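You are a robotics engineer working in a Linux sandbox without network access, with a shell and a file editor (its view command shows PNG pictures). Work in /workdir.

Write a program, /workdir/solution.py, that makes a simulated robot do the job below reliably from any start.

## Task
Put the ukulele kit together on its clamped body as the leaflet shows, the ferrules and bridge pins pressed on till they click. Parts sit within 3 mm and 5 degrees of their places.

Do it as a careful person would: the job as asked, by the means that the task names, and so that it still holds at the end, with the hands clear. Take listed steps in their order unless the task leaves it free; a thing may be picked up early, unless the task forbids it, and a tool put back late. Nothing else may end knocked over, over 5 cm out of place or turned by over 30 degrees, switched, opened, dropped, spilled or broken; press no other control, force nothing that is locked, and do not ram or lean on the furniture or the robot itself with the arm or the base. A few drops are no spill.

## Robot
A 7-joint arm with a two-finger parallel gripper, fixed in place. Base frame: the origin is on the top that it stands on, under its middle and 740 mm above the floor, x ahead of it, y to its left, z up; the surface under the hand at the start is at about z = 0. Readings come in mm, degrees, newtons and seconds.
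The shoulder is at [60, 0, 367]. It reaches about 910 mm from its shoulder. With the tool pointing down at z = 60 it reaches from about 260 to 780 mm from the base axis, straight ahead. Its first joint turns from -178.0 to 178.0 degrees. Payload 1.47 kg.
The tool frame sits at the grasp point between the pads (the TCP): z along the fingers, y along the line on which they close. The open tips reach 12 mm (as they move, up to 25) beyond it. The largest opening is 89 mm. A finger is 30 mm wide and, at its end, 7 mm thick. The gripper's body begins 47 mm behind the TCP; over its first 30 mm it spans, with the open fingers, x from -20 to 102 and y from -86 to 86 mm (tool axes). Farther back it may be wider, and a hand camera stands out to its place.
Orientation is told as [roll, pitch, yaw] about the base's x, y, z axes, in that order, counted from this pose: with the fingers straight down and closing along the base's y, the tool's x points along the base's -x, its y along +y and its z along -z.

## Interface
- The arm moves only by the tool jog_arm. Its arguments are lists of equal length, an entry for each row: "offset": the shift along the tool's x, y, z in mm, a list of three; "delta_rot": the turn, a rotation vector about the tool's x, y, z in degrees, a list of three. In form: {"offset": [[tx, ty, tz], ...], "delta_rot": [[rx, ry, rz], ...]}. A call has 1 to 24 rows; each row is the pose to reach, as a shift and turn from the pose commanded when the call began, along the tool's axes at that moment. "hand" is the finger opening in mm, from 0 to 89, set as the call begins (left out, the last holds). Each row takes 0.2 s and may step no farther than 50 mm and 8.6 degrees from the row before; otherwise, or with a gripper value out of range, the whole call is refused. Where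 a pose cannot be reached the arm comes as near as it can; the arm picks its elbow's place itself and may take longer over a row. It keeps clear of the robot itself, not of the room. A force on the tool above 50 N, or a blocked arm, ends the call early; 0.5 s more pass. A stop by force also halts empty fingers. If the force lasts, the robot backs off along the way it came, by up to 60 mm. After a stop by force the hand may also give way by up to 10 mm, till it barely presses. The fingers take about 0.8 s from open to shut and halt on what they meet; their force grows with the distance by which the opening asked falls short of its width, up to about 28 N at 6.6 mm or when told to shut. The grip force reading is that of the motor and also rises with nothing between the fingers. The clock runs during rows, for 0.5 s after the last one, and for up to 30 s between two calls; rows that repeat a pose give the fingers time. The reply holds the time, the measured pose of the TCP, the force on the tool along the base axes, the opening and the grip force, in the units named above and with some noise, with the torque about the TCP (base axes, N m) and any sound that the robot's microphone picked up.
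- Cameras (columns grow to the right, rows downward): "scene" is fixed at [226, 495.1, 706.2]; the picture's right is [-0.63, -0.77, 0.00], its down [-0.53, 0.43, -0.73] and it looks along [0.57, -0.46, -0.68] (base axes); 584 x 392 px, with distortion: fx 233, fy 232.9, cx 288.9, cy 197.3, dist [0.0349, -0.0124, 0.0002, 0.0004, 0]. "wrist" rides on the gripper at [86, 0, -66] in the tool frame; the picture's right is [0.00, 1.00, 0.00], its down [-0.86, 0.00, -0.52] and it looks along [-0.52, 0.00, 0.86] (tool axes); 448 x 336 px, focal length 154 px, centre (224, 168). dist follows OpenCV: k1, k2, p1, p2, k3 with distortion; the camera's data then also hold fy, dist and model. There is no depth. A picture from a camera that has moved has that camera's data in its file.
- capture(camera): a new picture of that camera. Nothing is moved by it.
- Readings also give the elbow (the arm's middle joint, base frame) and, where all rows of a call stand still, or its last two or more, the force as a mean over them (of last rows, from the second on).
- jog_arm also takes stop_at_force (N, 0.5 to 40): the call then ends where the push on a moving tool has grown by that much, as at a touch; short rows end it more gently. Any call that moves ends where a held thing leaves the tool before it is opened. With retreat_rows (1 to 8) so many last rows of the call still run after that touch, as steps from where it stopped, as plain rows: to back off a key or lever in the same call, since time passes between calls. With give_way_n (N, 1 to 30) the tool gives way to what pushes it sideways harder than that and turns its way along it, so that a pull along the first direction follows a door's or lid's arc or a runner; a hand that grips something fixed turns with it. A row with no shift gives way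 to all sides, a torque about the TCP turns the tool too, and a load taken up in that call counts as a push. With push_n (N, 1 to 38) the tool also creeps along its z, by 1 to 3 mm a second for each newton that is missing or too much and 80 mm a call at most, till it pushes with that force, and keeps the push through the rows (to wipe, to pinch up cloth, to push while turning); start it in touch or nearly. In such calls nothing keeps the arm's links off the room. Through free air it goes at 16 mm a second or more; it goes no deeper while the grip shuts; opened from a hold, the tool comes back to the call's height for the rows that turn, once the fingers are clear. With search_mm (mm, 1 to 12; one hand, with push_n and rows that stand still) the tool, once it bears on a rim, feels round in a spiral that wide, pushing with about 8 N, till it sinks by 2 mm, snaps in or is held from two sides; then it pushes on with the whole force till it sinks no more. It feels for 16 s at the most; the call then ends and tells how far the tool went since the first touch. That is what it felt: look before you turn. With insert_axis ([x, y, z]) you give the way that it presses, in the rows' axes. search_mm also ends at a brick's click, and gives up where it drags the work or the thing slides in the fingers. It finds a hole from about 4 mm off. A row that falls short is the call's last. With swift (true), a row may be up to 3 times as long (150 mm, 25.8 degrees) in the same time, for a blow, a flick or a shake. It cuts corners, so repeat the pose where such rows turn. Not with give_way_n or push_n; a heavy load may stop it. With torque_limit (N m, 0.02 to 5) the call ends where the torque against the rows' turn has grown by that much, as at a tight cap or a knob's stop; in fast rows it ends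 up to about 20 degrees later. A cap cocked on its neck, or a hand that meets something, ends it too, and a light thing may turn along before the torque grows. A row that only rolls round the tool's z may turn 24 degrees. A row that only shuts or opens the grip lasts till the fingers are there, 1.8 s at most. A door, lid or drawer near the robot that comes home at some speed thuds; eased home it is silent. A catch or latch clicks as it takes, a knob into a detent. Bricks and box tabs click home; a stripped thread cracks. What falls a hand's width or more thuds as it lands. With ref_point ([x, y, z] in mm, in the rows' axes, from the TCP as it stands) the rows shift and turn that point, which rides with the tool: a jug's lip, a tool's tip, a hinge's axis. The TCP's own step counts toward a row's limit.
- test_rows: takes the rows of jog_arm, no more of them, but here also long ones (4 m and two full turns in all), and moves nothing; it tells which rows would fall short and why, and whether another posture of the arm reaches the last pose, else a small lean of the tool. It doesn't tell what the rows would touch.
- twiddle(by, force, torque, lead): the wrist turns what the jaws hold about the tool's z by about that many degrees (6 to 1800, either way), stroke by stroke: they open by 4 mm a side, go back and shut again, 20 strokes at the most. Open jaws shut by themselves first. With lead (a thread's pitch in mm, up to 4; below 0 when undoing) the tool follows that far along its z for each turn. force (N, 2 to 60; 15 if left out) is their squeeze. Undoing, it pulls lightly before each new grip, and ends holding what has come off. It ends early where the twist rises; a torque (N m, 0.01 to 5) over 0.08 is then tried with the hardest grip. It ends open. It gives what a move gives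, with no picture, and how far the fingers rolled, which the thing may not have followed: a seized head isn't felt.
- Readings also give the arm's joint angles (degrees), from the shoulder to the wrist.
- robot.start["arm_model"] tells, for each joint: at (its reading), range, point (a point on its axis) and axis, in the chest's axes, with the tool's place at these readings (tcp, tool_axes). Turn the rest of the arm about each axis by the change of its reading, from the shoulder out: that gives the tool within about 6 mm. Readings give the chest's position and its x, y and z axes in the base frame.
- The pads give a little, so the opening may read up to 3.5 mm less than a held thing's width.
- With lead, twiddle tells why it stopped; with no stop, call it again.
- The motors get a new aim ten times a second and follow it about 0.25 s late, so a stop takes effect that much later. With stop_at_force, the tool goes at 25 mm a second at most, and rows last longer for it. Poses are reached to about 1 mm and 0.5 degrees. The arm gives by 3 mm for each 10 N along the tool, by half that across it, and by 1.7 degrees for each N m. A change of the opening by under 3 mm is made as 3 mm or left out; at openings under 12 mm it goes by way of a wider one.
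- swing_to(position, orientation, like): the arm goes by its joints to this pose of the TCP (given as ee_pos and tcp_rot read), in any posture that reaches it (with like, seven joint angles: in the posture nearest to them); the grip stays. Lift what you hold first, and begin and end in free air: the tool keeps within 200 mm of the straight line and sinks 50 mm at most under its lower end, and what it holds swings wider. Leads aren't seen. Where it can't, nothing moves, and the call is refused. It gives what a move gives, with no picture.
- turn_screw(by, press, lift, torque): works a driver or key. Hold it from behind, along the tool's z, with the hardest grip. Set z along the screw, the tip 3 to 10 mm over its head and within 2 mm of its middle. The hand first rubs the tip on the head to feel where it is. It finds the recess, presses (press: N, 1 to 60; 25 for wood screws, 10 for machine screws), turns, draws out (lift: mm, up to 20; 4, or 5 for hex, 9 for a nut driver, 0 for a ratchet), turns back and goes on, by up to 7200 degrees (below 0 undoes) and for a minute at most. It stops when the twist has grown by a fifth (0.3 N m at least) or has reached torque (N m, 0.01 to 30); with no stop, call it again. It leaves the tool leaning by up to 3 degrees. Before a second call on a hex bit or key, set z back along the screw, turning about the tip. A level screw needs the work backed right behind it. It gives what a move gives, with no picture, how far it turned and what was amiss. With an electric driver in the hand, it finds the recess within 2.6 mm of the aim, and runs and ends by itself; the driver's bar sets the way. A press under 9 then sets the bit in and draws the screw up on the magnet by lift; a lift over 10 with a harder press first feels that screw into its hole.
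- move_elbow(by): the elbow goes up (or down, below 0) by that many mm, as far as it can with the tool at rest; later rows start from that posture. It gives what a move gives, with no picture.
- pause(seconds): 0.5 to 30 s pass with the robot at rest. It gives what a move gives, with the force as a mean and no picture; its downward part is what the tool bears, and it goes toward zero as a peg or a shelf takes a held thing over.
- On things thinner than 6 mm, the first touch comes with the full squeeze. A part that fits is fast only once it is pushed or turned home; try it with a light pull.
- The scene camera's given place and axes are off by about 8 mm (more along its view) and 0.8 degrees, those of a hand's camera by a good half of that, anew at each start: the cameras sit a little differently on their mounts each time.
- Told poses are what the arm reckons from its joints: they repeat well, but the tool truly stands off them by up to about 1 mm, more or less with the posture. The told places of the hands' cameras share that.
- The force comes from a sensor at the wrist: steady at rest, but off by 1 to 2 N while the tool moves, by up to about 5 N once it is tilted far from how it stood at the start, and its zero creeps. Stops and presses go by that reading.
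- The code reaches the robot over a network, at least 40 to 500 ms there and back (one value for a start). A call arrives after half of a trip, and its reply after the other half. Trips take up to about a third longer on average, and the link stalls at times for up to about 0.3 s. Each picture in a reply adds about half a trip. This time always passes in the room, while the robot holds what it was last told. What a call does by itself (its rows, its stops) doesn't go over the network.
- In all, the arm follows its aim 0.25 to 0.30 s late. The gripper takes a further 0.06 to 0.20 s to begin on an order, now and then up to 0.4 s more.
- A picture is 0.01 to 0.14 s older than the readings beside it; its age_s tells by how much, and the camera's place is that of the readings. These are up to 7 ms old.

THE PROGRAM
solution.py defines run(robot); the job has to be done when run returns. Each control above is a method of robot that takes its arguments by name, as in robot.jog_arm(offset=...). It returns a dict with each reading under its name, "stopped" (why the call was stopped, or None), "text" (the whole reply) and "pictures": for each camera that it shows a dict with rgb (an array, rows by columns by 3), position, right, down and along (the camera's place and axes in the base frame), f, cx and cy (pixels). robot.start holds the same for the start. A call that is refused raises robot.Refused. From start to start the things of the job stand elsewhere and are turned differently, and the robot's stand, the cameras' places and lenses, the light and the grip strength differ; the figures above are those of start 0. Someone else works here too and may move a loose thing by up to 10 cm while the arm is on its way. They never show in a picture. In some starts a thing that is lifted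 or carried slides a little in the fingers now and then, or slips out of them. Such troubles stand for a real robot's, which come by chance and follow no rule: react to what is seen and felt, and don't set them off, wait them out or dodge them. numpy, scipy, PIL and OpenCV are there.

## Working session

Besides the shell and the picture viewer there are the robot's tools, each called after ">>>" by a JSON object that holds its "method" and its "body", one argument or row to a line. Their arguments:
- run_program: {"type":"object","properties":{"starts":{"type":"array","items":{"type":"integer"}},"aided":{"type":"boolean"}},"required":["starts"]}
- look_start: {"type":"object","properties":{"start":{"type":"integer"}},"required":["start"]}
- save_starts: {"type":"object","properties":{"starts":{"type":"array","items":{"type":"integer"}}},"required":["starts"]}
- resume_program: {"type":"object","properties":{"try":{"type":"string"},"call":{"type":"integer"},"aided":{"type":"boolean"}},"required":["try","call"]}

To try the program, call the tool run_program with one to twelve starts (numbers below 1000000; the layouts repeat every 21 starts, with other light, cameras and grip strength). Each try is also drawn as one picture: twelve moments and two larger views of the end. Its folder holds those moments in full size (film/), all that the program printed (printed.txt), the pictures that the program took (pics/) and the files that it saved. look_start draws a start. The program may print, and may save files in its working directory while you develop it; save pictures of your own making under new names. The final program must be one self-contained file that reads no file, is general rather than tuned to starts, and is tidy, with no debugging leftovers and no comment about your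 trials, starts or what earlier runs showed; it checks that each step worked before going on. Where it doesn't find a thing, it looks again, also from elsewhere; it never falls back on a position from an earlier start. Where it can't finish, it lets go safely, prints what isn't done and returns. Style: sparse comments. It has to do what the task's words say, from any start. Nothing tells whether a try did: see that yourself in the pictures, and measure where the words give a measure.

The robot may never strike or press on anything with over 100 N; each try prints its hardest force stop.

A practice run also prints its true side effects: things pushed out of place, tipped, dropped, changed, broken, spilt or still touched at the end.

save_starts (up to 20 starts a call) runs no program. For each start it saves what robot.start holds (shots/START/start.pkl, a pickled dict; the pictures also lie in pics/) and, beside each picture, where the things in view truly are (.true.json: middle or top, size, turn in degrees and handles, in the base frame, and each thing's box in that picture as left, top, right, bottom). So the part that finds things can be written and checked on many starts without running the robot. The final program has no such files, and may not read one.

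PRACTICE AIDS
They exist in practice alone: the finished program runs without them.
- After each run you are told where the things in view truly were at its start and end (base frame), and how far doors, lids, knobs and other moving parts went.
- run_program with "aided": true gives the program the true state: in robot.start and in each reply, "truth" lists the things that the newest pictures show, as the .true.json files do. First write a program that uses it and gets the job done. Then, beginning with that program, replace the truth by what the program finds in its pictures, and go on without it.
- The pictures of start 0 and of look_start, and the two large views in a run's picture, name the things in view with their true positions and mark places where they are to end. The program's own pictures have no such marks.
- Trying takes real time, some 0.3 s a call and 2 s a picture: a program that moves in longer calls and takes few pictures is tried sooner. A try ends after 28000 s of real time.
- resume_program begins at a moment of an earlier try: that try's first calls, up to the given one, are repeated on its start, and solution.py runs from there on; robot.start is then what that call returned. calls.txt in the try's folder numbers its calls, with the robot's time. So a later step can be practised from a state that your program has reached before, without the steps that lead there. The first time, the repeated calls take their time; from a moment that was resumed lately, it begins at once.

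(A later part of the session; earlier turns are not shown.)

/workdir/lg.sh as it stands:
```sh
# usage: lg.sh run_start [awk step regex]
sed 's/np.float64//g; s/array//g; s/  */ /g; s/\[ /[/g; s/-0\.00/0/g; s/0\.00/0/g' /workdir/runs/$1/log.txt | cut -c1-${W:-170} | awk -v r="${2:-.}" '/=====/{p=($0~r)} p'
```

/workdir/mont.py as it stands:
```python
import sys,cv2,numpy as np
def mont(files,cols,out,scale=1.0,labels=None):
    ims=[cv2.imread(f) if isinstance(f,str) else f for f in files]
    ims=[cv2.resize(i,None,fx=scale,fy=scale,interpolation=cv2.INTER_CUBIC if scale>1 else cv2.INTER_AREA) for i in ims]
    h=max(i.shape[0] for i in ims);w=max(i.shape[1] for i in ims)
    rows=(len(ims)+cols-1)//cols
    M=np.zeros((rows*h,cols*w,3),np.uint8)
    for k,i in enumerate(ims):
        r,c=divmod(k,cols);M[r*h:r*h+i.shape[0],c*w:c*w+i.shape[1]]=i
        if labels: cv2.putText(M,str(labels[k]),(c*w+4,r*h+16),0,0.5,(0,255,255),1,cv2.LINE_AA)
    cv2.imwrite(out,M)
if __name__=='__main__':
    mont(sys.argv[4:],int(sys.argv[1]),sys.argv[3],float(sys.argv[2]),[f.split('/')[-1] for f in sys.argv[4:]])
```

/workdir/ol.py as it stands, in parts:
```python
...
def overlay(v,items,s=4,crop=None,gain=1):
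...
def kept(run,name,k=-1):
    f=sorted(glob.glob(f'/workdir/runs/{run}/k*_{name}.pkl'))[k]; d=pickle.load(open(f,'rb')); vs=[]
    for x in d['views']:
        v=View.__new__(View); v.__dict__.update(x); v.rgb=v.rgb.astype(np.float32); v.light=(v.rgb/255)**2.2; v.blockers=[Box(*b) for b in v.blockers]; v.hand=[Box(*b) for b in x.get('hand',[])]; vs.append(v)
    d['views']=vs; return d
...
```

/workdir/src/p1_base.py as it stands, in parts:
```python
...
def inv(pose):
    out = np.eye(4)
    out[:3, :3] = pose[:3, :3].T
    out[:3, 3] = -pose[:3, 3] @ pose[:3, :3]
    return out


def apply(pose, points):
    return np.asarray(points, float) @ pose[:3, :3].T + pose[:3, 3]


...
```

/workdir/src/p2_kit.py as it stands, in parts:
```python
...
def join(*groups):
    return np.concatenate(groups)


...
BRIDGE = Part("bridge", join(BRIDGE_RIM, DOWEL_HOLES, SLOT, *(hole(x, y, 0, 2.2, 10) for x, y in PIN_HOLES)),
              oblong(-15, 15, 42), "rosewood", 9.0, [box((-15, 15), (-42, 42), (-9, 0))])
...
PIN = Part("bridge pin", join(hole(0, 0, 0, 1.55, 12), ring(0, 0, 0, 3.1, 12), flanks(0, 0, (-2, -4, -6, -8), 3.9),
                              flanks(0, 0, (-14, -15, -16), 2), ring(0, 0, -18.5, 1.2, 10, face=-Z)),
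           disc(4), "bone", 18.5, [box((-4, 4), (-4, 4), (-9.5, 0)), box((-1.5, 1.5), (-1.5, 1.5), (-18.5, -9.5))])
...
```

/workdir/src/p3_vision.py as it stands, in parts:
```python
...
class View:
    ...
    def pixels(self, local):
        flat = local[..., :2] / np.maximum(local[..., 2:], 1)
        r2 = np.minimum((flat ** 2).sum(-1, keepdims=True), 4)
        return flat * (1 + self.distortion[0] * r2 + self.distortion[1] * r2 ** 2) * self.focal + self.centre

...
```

```bash
cd /workdir && ls runs | tail -12; W=200 sh lg.sh 014_start0 'ferrule (1|2)'; echo; W=200 sh lg.sh 014_start1 'pin'
```

```text
012_start3
012_start7
013_start18
013_start3
014_start0
014_start1
014_start2
014_start4
014_start5
014_start6
014_start7
014_start8
===== ferrule 1 138.8
choose 0.02 (0, 0, 6.8, 210, 13.6, 0, 0) 195 [-67.00 364.00 45.00 233.00 0 0] [15.00 511.00 91.00 240 0 0]
source 0.88 292 [0.06 0.62 -0.23 0.13 0 0.09] [195.74 -359.97 13.42]
item 0.62 86 [1.78 -0.20 0.07 0 0 0]
at [0.26 0.09 0.48 0.20 -0.10 -0.31] [-0.10 0 0]
closed 13.6 28.4 [0.30 0.10 0.10]
in hand 0.86 36 [-0.12 -0.13 -0.40 0 0 0]
in hand 0.69 36 [0.04 -0.10 0.27 0 0 0]
socket 0.7 230 [0.21 0.07 0.22] [0.32 -1.40 0.18 -0.01 -0.05 0.05]
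settled (0, 0) [0.03 -0.19 -0.34 -0.24 -0.10 0.16]
down [-0.67 -0.33 15.26 -0.24 -0.10 0.16] [0 0.28 0.10]
down [0.10 -0.68 7.76 0.20 -0.07 0.16] [0.07 0.21 0]
down [-0.05 0.02 0.96 0.20 -0.07 -0.34] [0.43 -0.28 2.40]
press 3 9.2 -1.42 [-0.20 -0.20 0.40]
 !! 207.1 ['heard: snap'] None 6.0 [554.10 133.80 90.90]
 !! short ((11.074020797416576), (0.5105172708028684)) [154.7, -40.6, -138.2, 115.8, -43.4, 40.3, -30.1] heard: snap
press 30 6.0 -2.95 [-8.50 -3.00 23.40]
 !! 208.8 [] stopped in row 5: the held thing left the tool; the commanded pose is now the measured one 8.8 [553.50 131.50 125.10]
TROUBLE the ferrule 1 does not sit flush
===== ferrule 2 216.7
choose 0.01 (0, 0, 6.8, 240, 13.6, 0, 0) 195 [-73.00 371.00 45.00 269.00 0 0] [18.00 495.00 91.00 266.00 0 0]
source 0.81 315 [-1.65 0.04 0.31 0 -0.12 0.01] [194.92 -358.54 13.73]
item 0.75 85 [1.07 -0.08 -0.02 -0.01 0 0]
at [0.80 -0.08 -0.13 0 0 -0.01] [0.10 -0.40 0.20]
closed 12.4 28.4 [0.20 -0.40 0.40]
in hand 0.76 34 [0.11 -0.05 0.42 0 0.01 0]
in hand 0.88 34 [-0.02 0.07 0.13 0 -0.01 0]
socket 0.41 150 [0.25 0.23 0.27] [1.00 -1.93 2.20 0.03 0.02 -0.44]
settled (0, 0) [-0.05 -0.15 0.04 0.04 -0.13 0.02]
down [-0.33 -0.15 14.94 0.04 -0.13 0.02] [-0.50 0.21 0.50]
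down [0.23 -0.72 14.74 0.04 -0.13 0.02] [-0.43 0.14 0.20]
down [-0.05 -0.86 14.74 0.04 -0.13 0.02] [-0.99 -0.01 0.30]
in hand 0.97 34 [-0.06 -0.01 0.01 -0.01 0 0]
settled (0, 0) [0.17 0.09 -0.18 -0.02 0.37 0.02]
down [-0.04 0.16 14.72 -0.02 0.37 0.02] [0.07 -0.35 0.10]
down [-0.22 0.11 14.73 0.04 -0.12 0.02] [0.14 -0.42 0.10]
down [-0.30 0.18 14.73 0.04 -0.12 0.02] [0.07 0.07 0.20]
in hand 0.97 34 [-0.06 -0.02 0.04 0 0 0]
settled (-0.7, 0) [0.31 0.51 -0.11 0.04 -0.12 0.02]
down [0.03 -0.03 14.89 0.04 -0.12 0.02] [-0.07 0.49 0.20]
down [-0.49 0.16 14.88 -0.02 0.37 0.02] [-0.35 0.21 0.30]
down [-0.56 0.09 14.88 -0.02 0.37 0.02] [-0.36 0.35 0.40]
in hand 0.94 34 [-0.03 -0.01 0.03 0 -0.01 0]
settled (0.7, 0) [-0.17 -0.57 -0.25 -0.04 -0.07 0.02]
down [-0.24 0.04 14.95 -0.04 -0.07 0.02] [0.14 0.43 0.20]
down [-0.29 0.14 14.96 0.05 -0.12 0.02] [0.14 0.43 0.10]
down [-0.36 0.07 14.96 0.05 -0.12 0.02] [0.07 0.64 0.10]
in hand 0.94 34 [-0.07 0.06 0.02 0 0 0]
settled (0, 0.7) [-0.54 0.16 -0.06 -0.04 -0.07 0.02]
down [0.07 -0.05 14.64 -0.04 -0.07 0.02] [0.07 0.07 0.40]
down [0 -0.12 14.64 -0.04 -0.07 0.02] [0 -0.28 0.60]
down [-0.08 -0.05 14.64 -0.04 -0.07 0.02] [0.14 0 0.60]
in hand 0.97 34 [-0.05 0 0 -0.01 0 0]
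settled (0, -0.7) [0.69 -0.46 -0.07 -0.14 0.34 0.02]
down [0.04 -0.23 14.84 -0.07 0.07 -0.08] [-0.14 -0.43 0.20]
down [0.04 -0.23 14.84 -0.07 0.07 -0.08] [-0.21 -0.21 0.30]
down [-0.10 -0.23 14.84 -0.07 0.07 -0.08] [0.21 -0.21 0.40]
in hand 0.94 34 [-0.06 0 0.05 0 0 0]
settled (-1.5, 0) [0.84 1.30 0.49 0.10 -0.25 -0.08]
down [0.14 0.19 14.58 0.04 0.25 -0.08] [-0.14 0 0.30]
down [0.06 0.41 14.58 0.04 0.25 -0.08] [-0.14 0.14 0.30]
down [0.12 0.12 14.59 0.05 -0.34 -0.08] [-0.07 0.21 -0.20]
in hand 0.97 34 [-0.03 0.03 0.03 0 0 0]
settled (1.5, 0) [-0.74 -1.30 0.56 0.05 -0.34 -0.08]
down [-0.84 0.27 14.86 0.05 -0.34 -0.08] [0.07 -0.07 0.40]
down [-0.80 0.18 14.85 -0.01 0.16 -0.08] [0.14 -0.14 0.60]
down [-0.94 0.18 14.85 -0.01 0.16 -0.08] [0 -0.28 0.30]
in hand 0.94 34 [-0.01 -0.02 0.01 0 0 0]
settled (-2.4, 0) [1.38 2.38 0.44 0.05 -0.33 -0.08]
down [-0.13 0.06 14.54 -0.02 -0.06 -0.08] [0.14 -0.28 0.10]
down [-0.20 0.14 14.54 -0.02 -0.06 -0.08] [0.35 -0.21 0.20]
down [-0.27 0.06 14.54 -0.02 -0.06 -0.08] [0.14 -0.42 0.30]
in hand 0.94 34 [-0.03 -0.05 -0.06 -0.01 0 0]
settled (2.4, 0) [-0.96 -2.53 -0.21 -0.02 -0.06 -0.08]
down [-0.26 -0.24 14.69 -0.02 -0.06 -0.08] [0.35 0.21 0.20]
down [-0.40 -0.24 14.69 -0.02 -0.06 -0.08] [0.21 0.21 0]
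down [-0.40 -0.24 14.69 -0.02 -0.06 -0.08] [0.35 0.07 -0.10]
in hand 0.91 34 [-0.02 -0.06 0.02 0 0 0]
TROUBLE the ferrule 2 would not go in

===== bridge pin 1 849.8
choose 0.01 (0, 0, 7, 90, 8.5, -9, 0) 255 [-77.00 286.00 45.00 184.00 0 0] [-47.00 250 107.00 182.00 0 0]
source 1.0 207 [-0.09 -0.79 0.34 -0.02 -0.02 -0.04] [139.03 -347.71 13.25]
item 0.7 54 [0.16 0.09 -0.01 0 -0.01 0]
at [-0.14 -0.61 0.05 -0.10 0.40 0.08] [0.20 0.60 0.20]
closed 8.0 24.6 [0.10 0.20 0.70]
in hand 0.64 28 [-3.15 0.09 4.07 0 -0.02 0.01]
in hand 0.71 28 [-1.43 -0.12 1.78 0.01 -0.03 -0.01]
socket 0.92 267 [0.07 0.20 0.25] [0.20 0.30 -0.06 0 0.01 0.19]
settled (0, 0) [-0.18 -0.17 0.03 0.14 0 0.19]
down [-0.33 -0.03 3.43 0.14 0 0.29] [0 -0.14 -0.10]
down [-0.32 0.72 3.14 0.24 0 0.29] [-0.21 -0.07 0.30]
down [-0.10 0.47 3.13 0.14 0 0.19] [-0.14 0 0]
press 3 0.0 8.44 [0.10 0.20 0.90]
 !! short ((3.9427714166158325), (0.09999999999999999)) [-20.1, -6.2, -31.7, 172.8, -13.7, 13.1, 7.0] chest axes: [[1.0, 0.0, 002], [0.0, 1.0, 001], [002, 001, 1.0]]
press 30 0.0 -10.09 [-5.10 6.50 19.40]
 !! 929.3 [] stopped in row 6: the force on the tool passed its limit at 54 N (the readings are from after the stop); the commanded pose is now the measured one 0.0 [229.70 -182.80 99.30]
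press 36 0.0 -10.06 [0.20 0.40 0.40]
TROUBLE the bridge pin 1 does not sit flush
===== bridge pin 2 941.0
choose 0.02 (0, 0, 7, 90, 8.5, -9, 0) 240 [-84.00 302.00 46.00 176.00 0 0] [-47.00 236.00 107.00 182.00 0 0]
source 1.0 175 [-0.08 0.24 -0.08 0.01 -0.04 0.03] [139.19 -347.51 13.18]
item 0.77 53 [0.06 0.08 0.01 0 0 0]
at [0.36 0.31 -0.13 0.10 0.20 0.01] [0 0.30 0.30]
closed 8.3 24.5 [0.10 0.30 0.40]
in hand 0.72 29 [1.43 -0.01 -0.30 0 -0.01 0]
in hand 0.69 29 [-0.14 0.13 -0.31 -0.03 -0.04 0.01]
socket 0.89 258 [0.07 0.17 0.25] [0.27 0.37 0.23 0 0 -0.40]
settled (0, 0) [-0.24 -0.07 -0.45 -0.05 -0.03 0.30]
down [0.20 0.43 7.95 -0.05 -0.03 -0.20] [-0.35 -0.07 1.00]
down [-0.45 0.17 5.67 0.04 -0.13 -0.30] [0.42 0.71 0.80]
down [-0.17 0.15 4.35 -0.05 -0.03 0.30] [-0.14 0.14 0]
 !! 1000.8 ['heard: snap'] stopped in row 9: the force on the tool changed by as much as was asked; the commanded pose now lies on the row's line, as far along as the tool got 8.3 [220.80 -172.20 103.
down [-0.63 0.71 0.75 -0.05 -0.03 -0.30] [0.07 -0.21 0.90]
press 3 0.0 -0.62 [0.10 0.40 0.60]
===== bridge pin 3 1020.0
choose 0.09 (0, 0, 7, 90, 8.5, -9, 0) 285 [-81.00 254.00 46.00 218.00 0 0] [-47.00 222.00 107.00 182.00 0 0]
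source 1.0 194 [-0.10 0.31 -0.15 0.01 0.02 0] [139.39 -347.27 13.02]
item 0.89 53 [-0.05 0.27 -0.01 0 0 0]
at [0.18 0.12 -0.21 0.10 0.10 0.01] [0.20 0.40 0.50]
closed 8.0 24.8 [0.30 0.40 0.40]
in hand 0.71 28 [-1.59 -0.13 2.70 0.03 -0.03 -0.01]
in hand 0.61 28 [-0.04 0.14 -0.15 -0.03 -0.02 0.01]
socket 0.93 259 [0.06 0.16 0.27] [0.26 0.06 0.04 0 0 0.03]
settled (0, 0) [-0.16 -0.18 -0.40 -0.05 -0.01 -0.02]
down [0.05 0.03 4.70 -0.05 -0.01 -0.02] [-0.07 -0.64 2.00]
down [-0.02 0.39 2.10 -0.05 -0.01 -0.02] [0.21 -0.07 0.70]
down [0.41 0.99 2.51 0.05 -0.01 -0.02] [0 -0.71 3.10]
down [0.30 0.60 2.80 -0.05 0.09 -0.02] [-0.14 -2.26 7.20]
press 3 0.0 5.54 [0 0.60 1.00]
press 30 0.0 5.01 [0.20 0.60 2.90]
 !! 1102.0 ['heard: snap'] stopped in row 18: the force on the tool changed by as much as was asked; the commanded pose now lies on the row's line, as far along as the tool got 0.0 [210.40 -162.60 108
press 36 0.0 -0.76 [-0.80 1.60 4.60]
===== bridge pin 4 1104.2
choose 0.01 (0, 0, 7, 90, 8.5, -9, 0) 240 [-87.00 269.00 46.00 179.00 0 0] [-47.00 208.00 107.00 182.00 0 0]
source 1.0 155 [-0.46 -0.06 -0.27 0 -0.01 -0.05] [139.10 -346.91 12.75]
item 0.87 53 [0.18 0.20 -0.02 0 0 0]
at [-0.33 0.23 0.21 -0.20 0.20 0.26] [0.10 0.40 0.10]
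closed 8.3 24.7 [0.10 0.30 0.30]
in hand 0.76 29 [0.03 0.12 0.10 -0.02 0.01 0.01]
in hand 0.69 29 [0.03 0.07 0.21 -0.01 -0.02 0.01]
socket 0.92 283 [0.06 0.11 0.19] [0.68 0.53 0.41 0 0 0.02]
settled (0, 0) [-0.03 0.19 0.53 -0.32 -0.13 0.02]
down [-0.33 -0.23 6.13 -0.32 -0.13 0.12] [-0.07 -0.35 0.90]
down [-0.09 0.28 3.85 0.38 0.06 0.02] [0.64 -1.48 4.10]
down [-0.09 0.24 3.83 0.28 0.07 0.02] [-0.35 0.35 0.90]
down [-0.51 -0.32 2.89 0.08 0.27 0.02] [0 0.42 -0.30]
press 3 0.0 2.27 [0.40 0.40 0.60]
 !! 1187.8 ['heard: snap'] stopped in row 14: the force on the tool changed by as much as was asked; the commanded pose now lies on the row's line, as far along as the tool got 0.0 [200.70 -153.80 109
press 30 0.0 -0.86 [-0.80 0.70 4.20]
```

```bash
cd /workdir && cat > t2.py <<'E'
from ol import *
ims=[]
for name,k in (('bridgepin1_hand',0),('bridgepin1_hand',1),('bridgepin2_hand',0),('bridgepin2_hand',1),('bridgepin3_hand',0),('bridgepin4_hand',0)):
    d=kept('014_start1',name,k); v=d['views'][0]
    uv=v.pixels(apply(inv(v.pose),(v.tool@d['before'])[:3,3]))
    ims.append(overlay(v,[(PIN.edges,v.tool@d['held'])],7,(uv[0]-30,uv[1]-25,60,60)))
cv2.imwrite('v/a.png',np.vstack([np.hstack(ims[:3]),np.hstack(ims[3:])]))
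E
python3 t2.py; W=200 sh lg.sh 014_start4 'ferrule 4|nut|pin'
```

```text
===== ferrule 4 251.6
choose 0.02 (0, 0, 6.8, 150, 13.6, 0, 0) 150 [-29.00 333.00 45.00 167.00 0 0] [65.00 488.00 91.00 174.00 0 0]
source 0.99 367 [-0.15 -0.10 0.24 0.02 -0.04 0] [327.08 -148.83 13.31]
item 0.47 85 [-0.21 -0.13 -0.01 -0.01 0 0]
TROUBLE the ferrule 4 is not in the holder
===== nut 326.0
choose 0.42 (0, 0, 4.5, 270, 5.9, 0, 0) 0 [-22.00 348.00 48.00 130 0 0] [61.00 454.00 101.00 299.00 0 0]
source 0.98 356 [-0.08 -0.06 -0.19 -0.02 0.02 -0.02] [327.02 -148.92 13.12]
item 1.0 109 [0.22 0.27 0.01 0 0 0.11]
met [0.27 -0.72 -3.06 -0.20 -0.30 0.09] [-0.20 -0.10 2.00] stopped in row 5: the force on the tool changed by as much as was asked; the commanded pose now lies on the row's line, as far along as the t
TROUBLE the fingers met something on the way to the nut
===== bridge pin 1 474.7
choose 0.11 (0, 0, 7, 90, 8.5, -9, 0) 165 [-34.00 248.00 46.00 127.00 0 0] [8.00 235.00 107.00 172.00 0 0]
source 0.99 274 [-0.06 0.12 -0.30 -0.02 0.07 0.03] [326.93 -148.82 12.83]
item 0.7 54 [0.08 0.08 0.01 0 -0.01 0]
at [0.03 -0.68 -0.04 0 0.20 -0.09] [-0.40 -0.20 0.50]
closed 7.9 27.8 [-0.30 -0.10 0.70]
in hand 0.71 28 [0.06 -0.09 0.33 0 -0.02 -0.01]
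in hand 0.83 29 [0 0.08 -0.05 0.04 0 0.01]
socket 0.95 242 [0.06 0.22 0.28] [0.05 0.10 -0.17 0.02 0 -0.09]
settled (0, 0) [0 -0.08 0.29 -0.14 -0.16 0.08]
down [-0.20 0.13 7.39 -0.14 -0.16 0.08] [-0.10 -0.50 1.10]
down [-0.06 0.22 4.69 0.46 -0.25 0.08] [0 0 1.00]
down [-0.21 0.19 4.72 0.06 0.24 -0.02] [0.20 0.40 1.00]
down [-0.31 0.69 4.42 0.06 0.24 -0.02] [0 0.20 1.90]
press 3 0.0 5.2 [-0.60 -0.30 1.00]
press 30 0.0 5.05 [-0.60 -0.10 3.10]
press 36 0.0 4.62 [-1.50 0.60 5.90]
TROUBLE the bridge pin 1 does not sit flush
===== bridge pin 2 542.9
choose 0.02 (0, 0, 7, 90, 8.5, -9, 0) 210 [-40 277.00 45.00 178.00 0 0] [9.00 221.00 107.00 171.00 0 0]
source 1.0 224 [0.19 -0.23 0.10 0.01 -0.04 0.03] [327.17 -148.98 12.93]
item 0.73 55 [-0.16 0.01 0.01 0 0 0]
 !! short ((3.1259322713120534), (0.5613265669745626)) [-23.9, 13.9, -7.8, 164.3, 32.5, 2.6, -21.8] chest axes: [[1.0, 0.0, 0.0], [0.0, 1.0, 0.0], [0.0, 0.0, 1.0]]
at [-0.19 0.12 -1.25 0.10 -0.10 -0.16] [0.10 -0.30 0.30]
closed 8.2 27.9 [-0.10 -0.30 0.30]
in hand 0.66 29 [-0.03 0 0.04 0 -0.02 0]
in hand 0.72 29 [0 0.05 0.11 0.01 -0.02 0]
socket 0.97 235 [0.06 0.20 0.31] [-0.10 -0.03 -0.20 0.03 0 0.23]
settled (0, 0) [-0.09 0.19 0.67 -0.07 0.11 0.10]
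down [0.11 0.39 7.27 -0.07 0.11 0.10] [0.10 -0.30 1.20]
down [-0.39 0.53 4.69 0.03 0.11 0.10] [0.30 0.70 1.40]
down [-0.41 0.83 4.49 0.03 0.11 -0.40] [0 0.40 0.40]
down [-0.49 0.83 4.69 0.03 0.11 0.10] [0.40 0 0.60]
press 3 0.0 5.08 [-0.40 0 0.80]
press 30 0.0 4.78 [-0.30 0 2.90]
 !! 600.4 ['heard: snap'] stopped in row 17: the force on the tool changed by as much as was asked; the commanded pose now lies on the row's line, as far along as the tool got 0.0 [279.30 34.40 108.80
press 36 0.0 -0.59 [0 0 1.20]
===== bridge pin 3 602.3
choose 0.13 (0, 0, 7, 90, 8.5, -9, 0) 150 [-41.00 229.00 45.00 118.00 0 0] [9.00 207.00 107.00 171.00 0 0]
source 1.0 263 [0 0.12 0.19 -0.02 0 -0.13] [327.14 -148.87 13.12]
item 0.76 54 [0.04 0.08 0 0 0 0]
at [-0.05 -0.44 -0.21 0.10 -0.10 0.11] [-0.10 0.10 0.30]
closed 8.2 28.0 [0.10 0.10 0.60]
in hand 0.86 29 [-0.04 0.04 0.01 0.02 -0.03 0]
in hand 0.62 29 [-0.05 -0.05 -0.38 0.03 0.02 0]
socket 0.94 283 [0.05 0.14 0.22] [-0.43 0.34 0.22 0.03 0 -0.15]
settled (0, 0) [-0.11 -0.18 -0.35 -0.44 0.24 -0.25]
down [0.03 -0.01 9.23 0.06 0.14 -0.25] [0.60 -0.10 0.30]
down [-0.05 0.58 4.73 0.06 -0.26 -0.25] [0 0.20 2.20]
down [-0.13 0.56 4.67 -0.34 -0.26 0.25] [0.20 -0.50 2.70]
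down [-0.04 0.48 4.63 0.06 0.14 0.15] [0.49 2.20 0.30]
press 3 0.0 4.74 [0.20 -0.10 0.70]
press 30 0.0 4.43 [-0.20 -0.30 3.20]
press 36 0.0 3.93 [-2.00 0.10 5.90]
TROUBLE the bridge pin 3 does not sit flush
===== bridge pin 4 676.5
choose 0.98 (0, 0, 7, 90, 8.5, -9, 0) 180 [-46.00 261.00 46.00 154.00 0 0] [10 193.00 107.00 170 0 0]
 !! short ((3.294131569619396), (0.6594233368876679)) [-32.5, 9.1, -7.5, 169.0, 21.6, 2.4, 11.5] chest axes: [[1.0, 0.0, 0.0], [0.0, 1.0, 0.0], [0.0, 0.0, 1.0]]
source 0.99 268 [-0.11 0 0.01 0.01 -0.04 0.07] [327.03 -148.90 13.13]
item 0.74 54 [0.06 -0.08 0.01 0 -0.01 0]
at [0.19 0.33 -0.11 0.10 0.20 -0.21] [0.30 -0.30 0.20]
closed 8.2 27.3 [0.10 -0.10 0.20]
in hand 0.71 28 [0.16 -0.23 0.54 0.06 -0.01 -0.02]
in hand 0.64 28 [-0.03 0 -0.06 0.04 -0.02 0]
socket 0.95 285 [0.06 0.14 0.25] [-0.14 0.08 -0.08 0 0 -0.23]
settled (0, 0) [0.38 0.08 -0.36 -0.03 -0.10 -0.09]
down [-0.22 0.28 6.74 -0.03 -0.10 -0.09] [-0.20 -0.50 1.00]
down [-0.57 0.18 3.44 -0.03 0 0.01] [-0.40 0.10 -0.50]
 !! 726.2 ['heard: snap'] stopped in row 8: the force on the tool changed by as much as was asked; the commanded pose now lies on the row's line, as far along as the tool got 8.2 [250.80 34.60 103.00]
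down [-0.62 0.18 -0.36 -0.03 -0.10 -0.09] [0.50 0 0.50]
press 3 0.0 -0.37 [0.40 -0.10 0.50]
```

View /workdir/v/a.png

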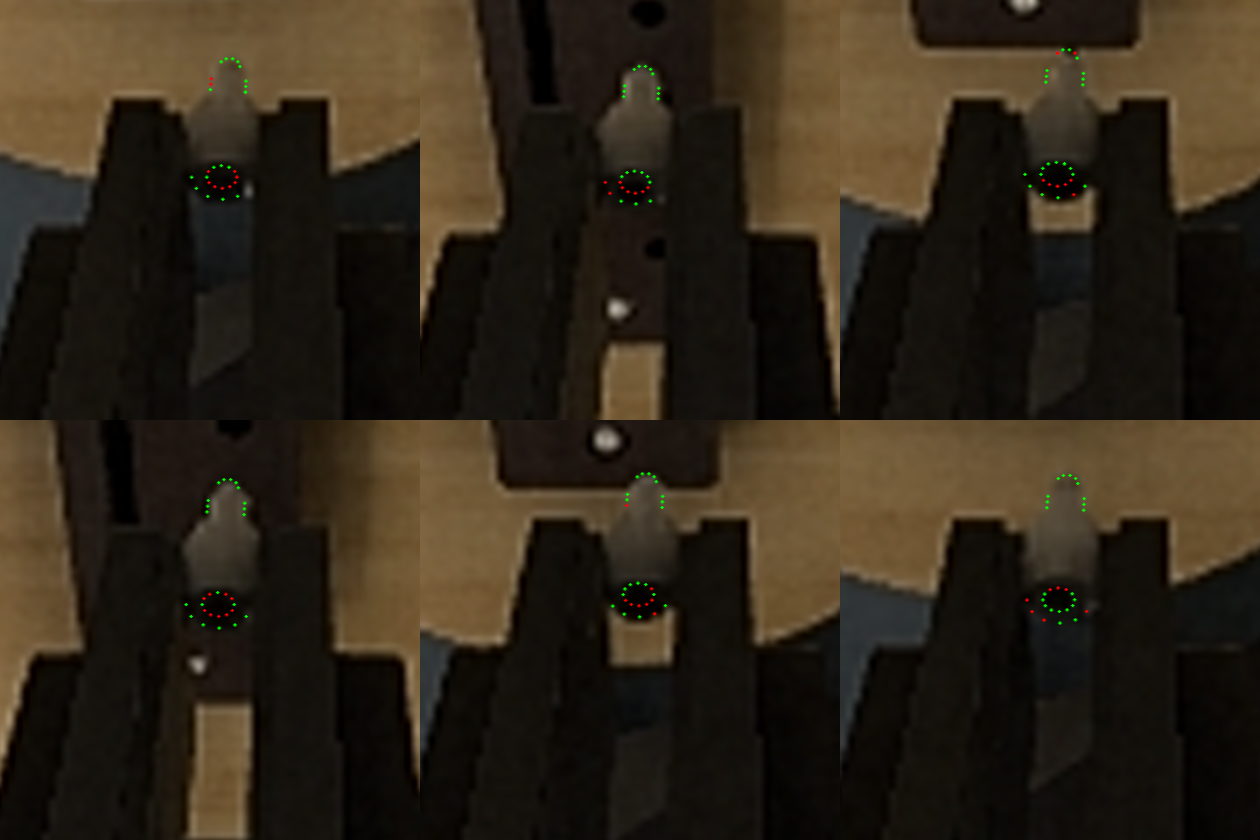

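```bash
cd /workdir && ls runs/014_start4 | grep -v '^k0' ; ls runs/014_start4 | grep trouble; ls runs/014_start4/film; cat runs/014_start4/printed.txt; tail -5 runs/014_start4/calls.txt | cut -c1-300; cat > t2.py <<'E'
from ol import *
ims=[]
for k in (-2,-1):
    d=kept('014_start4','trouble',k); v=d['views'][0]
    uv=v.pixels(apply(inv(v.pose),d['here']+Z*70))
    ims.append(overlay(v,[],7,(uv[0]-40,uv[1]-40,80,80)))
d=kept('014_start4','saddle_sock'); 
for v in d['views']:
    uv=v.pixels(apply(inv(v.pose),d['base'][:3,3]))
    ims.append(overlay(v,[(BRIDGE.edges,d['base'])],5,(uv[0]-56,uv[1]-56,112,112)))
cv2.imwrite('v/a.png',np.vstack([np.hstack(ims[:2]),np.hstack(ims[2:])]))
E
python3 t2.py
```

```text
calls.txt
film
film.png
log.txt
pics
printed.txt
solution.py
k013_trouble.pkl
k015_trouble.pkl
k021_trouble.pkl
k029_trouble.pkl
k044_trouble.pkl
k053_trouble.pkl
00_0s.png
01_36s.png
02_81s.png
03_119s.png
04_166s.png
05_221s.png
06_334s.png
07_437s.png
08_543s.png
09_638s.png
10_713s.png
11_806s.png
ferrule 1 - it slipped out of the fingers
ferrule 2 - it slipped out of the fingers
ferrule 4 - the ferrule 4 is not in the holder
nut - the fingers met something on the way to the nut
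bridge pin 1 - the bridge pin 1 does not sit flush
bridge pin 3 - the bridge pin 3 does not sit flush
failed: ['ferrule 1', 'ferrule 2', 'ferrule 4', 'nut', 'bridge pin 1', 'bridge pin 3']
543 801.6 s jog_arm
544 803.0 s jog_arm
545 804.9 s jog_arm
546 806.0 s pause
547 806.2 s capture
```

View /workdir/v/a.png

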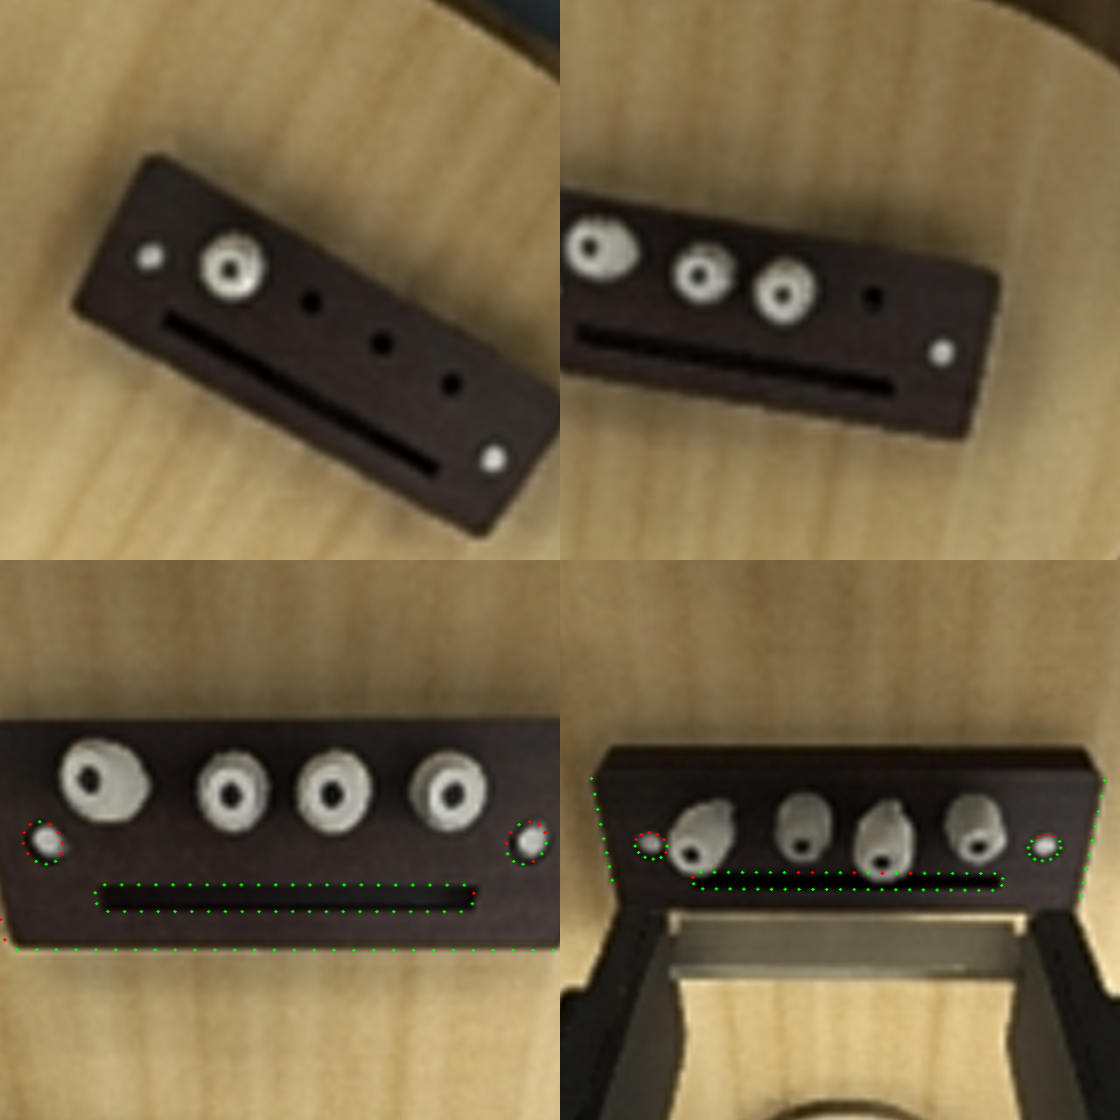

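```bash
cd /workdir && cat > t2.py <<'E'
import re,glob
import numpy as np
def nums(s): return [float(x) for x in re.findall(r'-?\d+\.?\d*',s)]
for f in sorted(glob.glob('runs/01[34]*/log.txt')):
    for blk in open(f).read().split('===== ')[1:]:
        if not blk.startswith('bridge pin'): continue
        out=[f[5:15].replace('start',''),blk[11]]
        for l in blk.splitlines():
            if l.startswith('choose'): out.append('y%d r%d'%(nums(l)[4],nums(l)[-5]))
            if l.startswith('in hand'): n=nums(l); out.append('h(%.1f,%.1f)'%(n[2],n[4]))
            if l.startswith('down'): n=nums(l); out.append('[%.1f %.1f %.1f]'%tuple(n[:3]))
            if 'snap' in l: out.append('SNAP')
            if l.startswith('press'): n=nums(l); out.append('p%d:%.1f'%(n[0],n[2]))
            if l.startswith('TROUBLE'): out.append('XXX')
        print(' '.join(out)[:210])
E
python3 t2.py
```

```text
013_3 1 y7 r241 h(0.2,0.1) h(0.1,0.1) [4.0 -0.1 0.1] [8.0 -0.2 0.2] [14.0 -0.1 0.5] SNAP h(0.1,0.1) SNAP p3:0.1
013_3 2 y7 r228 h(0.2,0.1) h(0.1,0.1) [4.0 -0.1 0.7] [8.0 -0.2 0.5] [14.0 0.4 1.3] [20.0 -0.1 1.2] SNAP h(0.1,0.1) SNAP p3:-0.2
013_3 3 y7 r214 h(0.2,0.1) h(0.1,0.1) [4.0 -0.1 0.4] [8.0 -0.1 0.3] [14.0 -0.2 0.8] SNAP h(0.1,0.1) SNAP p3:-0.1
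013_3 4 y7 r201 h(0.1,0.1) h(0.1,0.1) [4.0 0.1 0.5] [8.0 0.1 0.0] [14.0 0.1 -0.2] SNAP h(0.1,0.1) SNAP p3:0.1
014_1 1 y90 r250 h(-3.1,4.1) h(-1.4,1.8) [-0.3 -0.0 3.4] [-0.3 0.7 3.1] [-0.1 0.5 3.1] p3:8.4 p30:-10.1 p36:-10.1 XXX
014_1 2 y90 r236 h(1.4,-0.3) h(-0.1,-0.3) [0.2 0.4 8.0] [-0.5 0.2 5.7] [-0.2 0.1 4.3] SNAP [-0.6 0.7 0.8] p3:-0.6
014_1 3 y90 r222 h(-1.6,2.7) h(-0.0,-0.1) [0.1 0.0 4.7] [-0.0 0.4 2.1] [0.4 1.0 2.5] [0.3 0.6 2.8] p3:5.5 p30:5.0 SNAP p36:-0.8
014_1 4 y90 r208 h(0.0,0.1) h(0.0,0.2) [-0.3 -0.2 6.1] [-0.1 0.3 3.9] [-0.1 0.2 3.8] [-0.5 -0.3 2.9] p3:2.3 SNAP p30:-0.9
014_2 1 y90 r235 h(0.0,0.1) h(-0.0,-0.0) [0.1 0.1 7.8] [-0.1 -0.0 4.8] [0.3 -0.0 4.0] SNAP [-0.1 -0.0 0.1] p3:-0.1
014_2 2 y90 r221 h(-0.0,0.0) h(0.0,0.1) [-0.2 0.3 6.6] [-0.0 0.2 4.3] [-0.2 0.4 3.8] SNAP [-0.1 0.3 -0.4] p3:0.1
014_2 3 y90 r207 h(0.2,0.9) h(-0.1,-0.2) [-0.1 0.1 8.0] [-0.2 0.1 4.9] SNAP [-0.2 0.3 0.8] p3:-0.3
014_2 4 y90 r194 h(0.0,0.0) h(-0.0,-0.1) [-0.2 -0.3 8.2] [-0.3 -0.3 4.3] [-0.3 -0.3 4.1] [-0.5 -0.4 3.7] p3:2.5 SNAP p30:-0.8
014_4 1 y90 r235 h(0.1,0.3) h(-0.0,-0.1) [-0.2 0.1 7.4] [-0.1 0.2 4.7] [-0.2 0.2 4.7] [-0.3 0.7 4.4] p3:5.2 p30:5.0 p36:4.6 XXX
014_4 2 y90 r221 h(-0.0,0.0) h(-0.0,0.1) [0.1 0.4 7.3] [-0.4 0.5 4.7] [-0.4 0.8 4.5] [-0.5 0.8 4.7] p3:5.1 p30:4.8 SNAP p36:-0.6
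014_4 3 y90 r207 h(-0.0,0.0) h(-0.1,-0.4) [0.0 -0.0 9.2] [-0.1 0.6 4.7] [-0.1 0.6 4.7] [-0.0 0.5 4.6] p3:4.7 p30:4.4 p36:3.9 XXX
014_4 4 y90 r193 h(0.2,0.5) h(-0.0,-0.1) [-0.2 0.3 6.7] [-0.6 0.2 3.4] SNAP [-0.6 0.2 -0.4] p3:-0.4
014_5 1 y90 r340 h(0.0,0.3) h(-0.1,0.1) [-0.0 0.1 7.2] [-0.2 -0.1 4.0] SNAP [-0.2 0.1 -0.1] p3:-0.2
014_5 2 y90 r328 h(0.0,0.3) h(-0.0,0.1) [-0.2 -0.1 7.0] [-0.4 0.0 3.8] SNAP [0.0 -0.3 -0.3] p3:-0.3
014_5 3 y90 r316 h(-0.0,0.3) h(-0.0,0.2) [-0.1 -0.3 6.8] [-0.2 0.0 4.3] [-0.1 -0.1 3.0] SNAP [-0.5 0.1 -0.4] p3:-0.3
014_5 4 y90 r305 h(0.1,0.4) h(-0.0,-0.0) [-0.2 0.6 7.0] [-0.1 0.6 4.8] [-0.1 0.7 4.5] [-0.3 0.9 4.4] p3:5.1 p30:5.1 p36:4.4 XXX
014_6 1 y90 r234 h(-0.0,0.1) h(-0.0,-0.1) [0.2 0.5 7.2] [0.3 0.5 5.0] [0.1 0.7 4.1] SNAP [0.3 0.6 0.3] p3:-1.0
014_6 2 y90 r220 h(0.1,0.3) h(-0.0,0.0) [0.1 -0.1 6.9] [0.1 0.3 4.0] [-0.0 0.4 3.4] SNAP [0.1 -0.1 -0.4] p3:-0.7
014_6 3 y90 r206 h(0.0,0.2) h(-0.0,-0.1) [-0.0 0.1 6.7] [0.0 0.2 3.5] SNAP [0.3 0.4 -0.3] p3:-1.2
014_6 4 y90 r192 h(0.0,0.3) h(-0.0,-0.0) [-0.2 0.6 7.2] [-0.5 0.3 3.8] SNAP [-0.6 0.2 0.1] p3:-0.9
014_8 1 y90 r235 h(0.1,0.4) h(-0.1,-0.5) [-0.1 0.5 8.2] [-0.2 0.7 5.4] [-0.2 0.7 5.1] [-0.0 1.1 4.5] p3:2.7 SNAP p30:-0.6
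014_8 2 y90 r221 h(0.2,0.4) h(-0.1,-0.3) [0.2 0.3 7.0] [-0.0 1.0 4.3] [0.5 0.5 4.4] [-0.3 0.6 4.6] p3:5.2 p30:4.8 p36:4.1 XXX
014_8 3 y90 r207 h(-0.0,-0.1) h(-0.0,0.1) [-0.1 0.1 7.0] [0.1 0.7 3.9] [0.1 0.6 3.8] [0.5 0.2 3.7] p3:4.8 p30:4.6 SNAP p36:-0.8
014_8 4 y90 r193 h(-0.1,-0.1) h(-0.1,-0.1) [-0.3 0.3 6.9] [-0.2 0.2 3.9] SNAP [-0.2 0.4 -0.6] p3:-0.9
```

```bash
cd /workdir && for s in 4 5 6; do grep -B1 -A0 'slipped' runs/014_start$s/log.txt | grep '!!' | cut -c1-200; done; W=220 sh lg.sh 014_start6 'saddle';  W=220 sh lg.sh 014_start8 'saddle'; W=250 sh lg.sh 014_start7 'ferrule 1'; W=220 sh lg.sh 014_start2 'rosette'; grep -h 'spot rosette' runs/014_start2/log.txt; grep -h -A1 '^at ' runs/014*/log.txt | grep closed | awk '{printf "%s ", $2}'
```

```text
  !! 148.2 [] stopped in row 9: the held thing left the tool; the commanded pose is now the measured one 0.0 [379.30  50.30 126.90]
  !! 180.7 ['heard: thud'] stopped in row 12: the held thing left the tool; the commanded pose is now the measured one 0.0 [378.50 153.80 126.50]
  !! 80.4 [] stopped in row 4: the held thing left the tool; the commanded pose is now the measured one 0.0 [ 575.40 -368.10  153.30]
  !! 145.6 ['heard: thud'] stopped in row 9: the held thing left the tool; the commanded pose is now the measured one 0.0 [363.90 161.90 128.40]
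===== saddle 832.8
choose 2.97 (0, 0, 5.3, 0, 53.8, -5, 0) 0 [-14.00 430 49.00 197.00 0 16.00] [15.00 227.00 106.00 75.00 0 16.00]
source 1.0 452 [0.19 -0.50 0.05 -0.03 -0.04 0.06] [391.75 -111.84 13.29]
item 1.0 102 [0 -0.05 0 -0.02 0 -0.01]
at [-0.15 -0.22 0.23 0.03 0 -0.09] [0.20 -0.10 -0.40]
closed 0.0 22.2 [0.50 0.10 -0.40]
TROUBLE the fingers did not get hold of the saddle
===== saddle 1010.2
choose 4.29 (0, 0, 5.3, 0, 53.8, -5, 0) 0 [-15.00 432.00 50 191.00 0 24.00] [16.00 229.00 107.00 74.00 0 24.00]
source 1.0 325 [0.05 0.91 -0.04 0.01 0.02 0.06] [395.87 -103.58 12.93]
item 0.9 102 [-0.17 0.12 0 0 0 0.10]
at [0.15 0.62 -0.13 -0.19 0.20 -0.24] [-0.60 0.10 -0.70]
 !! 1029.6 [] stopped in row 3: the held thing left the tool; the commanded pose is now the measured one 0.0 [477.70 -110.10 45.50]
closed 0.0 22.6 [-0.50 0.20 -0.50]
TROUBLE the fingers did not get hold of the saddle
===== ferrule 1 153.7
choose 0.01 (0, 0, 6.8, 180, 13.6, 0, 0) 195 [-25.00 272.00 44.00 202.00 0 0] [64.00 540 90 206.00 0 0]
source 1.0 269 [0.74 0.32 0.44 0 -0.01 0.04] [319.04 -137.63 13.21]
item 0.84 86 [-0.18 -0.01 -0.01 0 0.01 0]
at [0.11 -0.20 -0.87 -0.10 0 0.04] [-0.60 0.30 0.10]
closed 12.7 27.8 [-0.70 0.40 0.20]
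in hand 0.86 36 [0.06 -0.01 0.12 0 0.01 0]
 !! short ((35.40111428944955), (0.1323337073323163)) [175.2, -87.5, -91.2, 113.1, -88.3, 87.8, 18.7] chest axes: [[1.0, 001, 0.0], [001, 1.0, 0.0], [0.0, 0.0, 1.0]]
 !! short ((35.98727163107065), (0.16839183163883079)) [175.1, -86.3, -91.9, 113.2, -87.5, 86.8, 18.6] chest axes: [[1.0, 0.0, 0.0], [0.0, 1.0, 0.0], [0.0, 0.0, 1.0]]
TROUBLE the arm could not get there
===== rosette 516.9
spot rosette ((1.894187092781067), ([183.98, 528.36, 11.48]), (-99.00464572918118))
choose 0.02 (0, 0, 4, 0, 53.8, 0, 0) 60 [77.00 543.00 34.00 64.00 0 0] [34.00 266.00 93.00 56.00 0 0]
source 0.93 120 [0.16 -0.15 -0.23 -0.01 0.01 0] [183.81 528.23 11.25]
at [-0.20 0.08 0.17 0 0.10 -0.10] [0.40 -0.90 0]
closed 54.0 27.5 [0.60 -0.50 0.10]
in hand 0.92 50 [0.49 -0.07 0.78 -0.05 -0.04 0]
in hand 0.9 50 [0.18 0 -0.11 -0.02 -0.03 0]
socket 1.0 284 [0.11 0.07 0.10] [0.06 -0.04 0.14 0.03 -0.01 -0.02]
settled (0, 0) [0.14 -0.04 0.17 -0.30 -0.22 -0.17]
down [-0.35 -0.01 1.17 0.10 -0.22 -0.17] [-0.10 0.10 -0.10]
press 3 0.0 -0.22 [0.70 -1.30 2.50]
press 8 0.0 -0.14 [0.60 -1.00 0.60]
seated 0.73 51 [-0.43 0.45 -0.09 0.01 0 0]
spot rosette (np.float64(1.8322644233703613), array([183.75, 528.50,  11.43]), np.float64(-99.0506277972099))
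spot rosette (np.float64(1.894187092781067), array([183.98, 528.36,  11.48]), np.float64(-99.00464572918118))
38.8 13.6 12.4 38.8 13.6 13.3 13.3 13.6 40.0 6.0 54.1 29.2 8.0 8.3 8.0 8.3 54.1 38.7 13.3 13.7 13.3 13.3 40.0 6.0 54.0 29.2 8.1 8.1 8.1 8.5 54.0 38.9 13.5 12.5 13.5 39.9 54.1 29.0 7.9 8.2 8.2 8.2 54.1 38.9 53.9 29.3 8.4 8.4 8.4 8.4 53.9 38.8 13.3 13.3 13.6 13.6 39.9 5.9 53.9 29.0 8.4 8.4 8.4 8.0 0.0 38.8 12.7 38.8 13.6 12.8 13.6 12.8 40.0 6.0 54.1 29.2 8.0 8.3 8.3 8.0 
```

```bash
cd /workdir && cat > t2.py <<'E'
from ol import *
ims=[]
for run,k in (('014_start4',0),('014_start4',1),('014_start6',0),('014_start5',0)):
    d=kept(run,'trouble',k); v=d['views'][0]
    ims.append(cv2.resize(v.rgb[:,:,::-1].astype(np.uint8),None,fx=1.6,fy=1.6,interpolation=cv2.INTER_CUBIC))
cv2.imwrite('v/a.png',np.vstack([np.hstack(ims[:2]),np.hstack(ims[2:])]))
E
python3 t2.py
```

```text
(no output)
```

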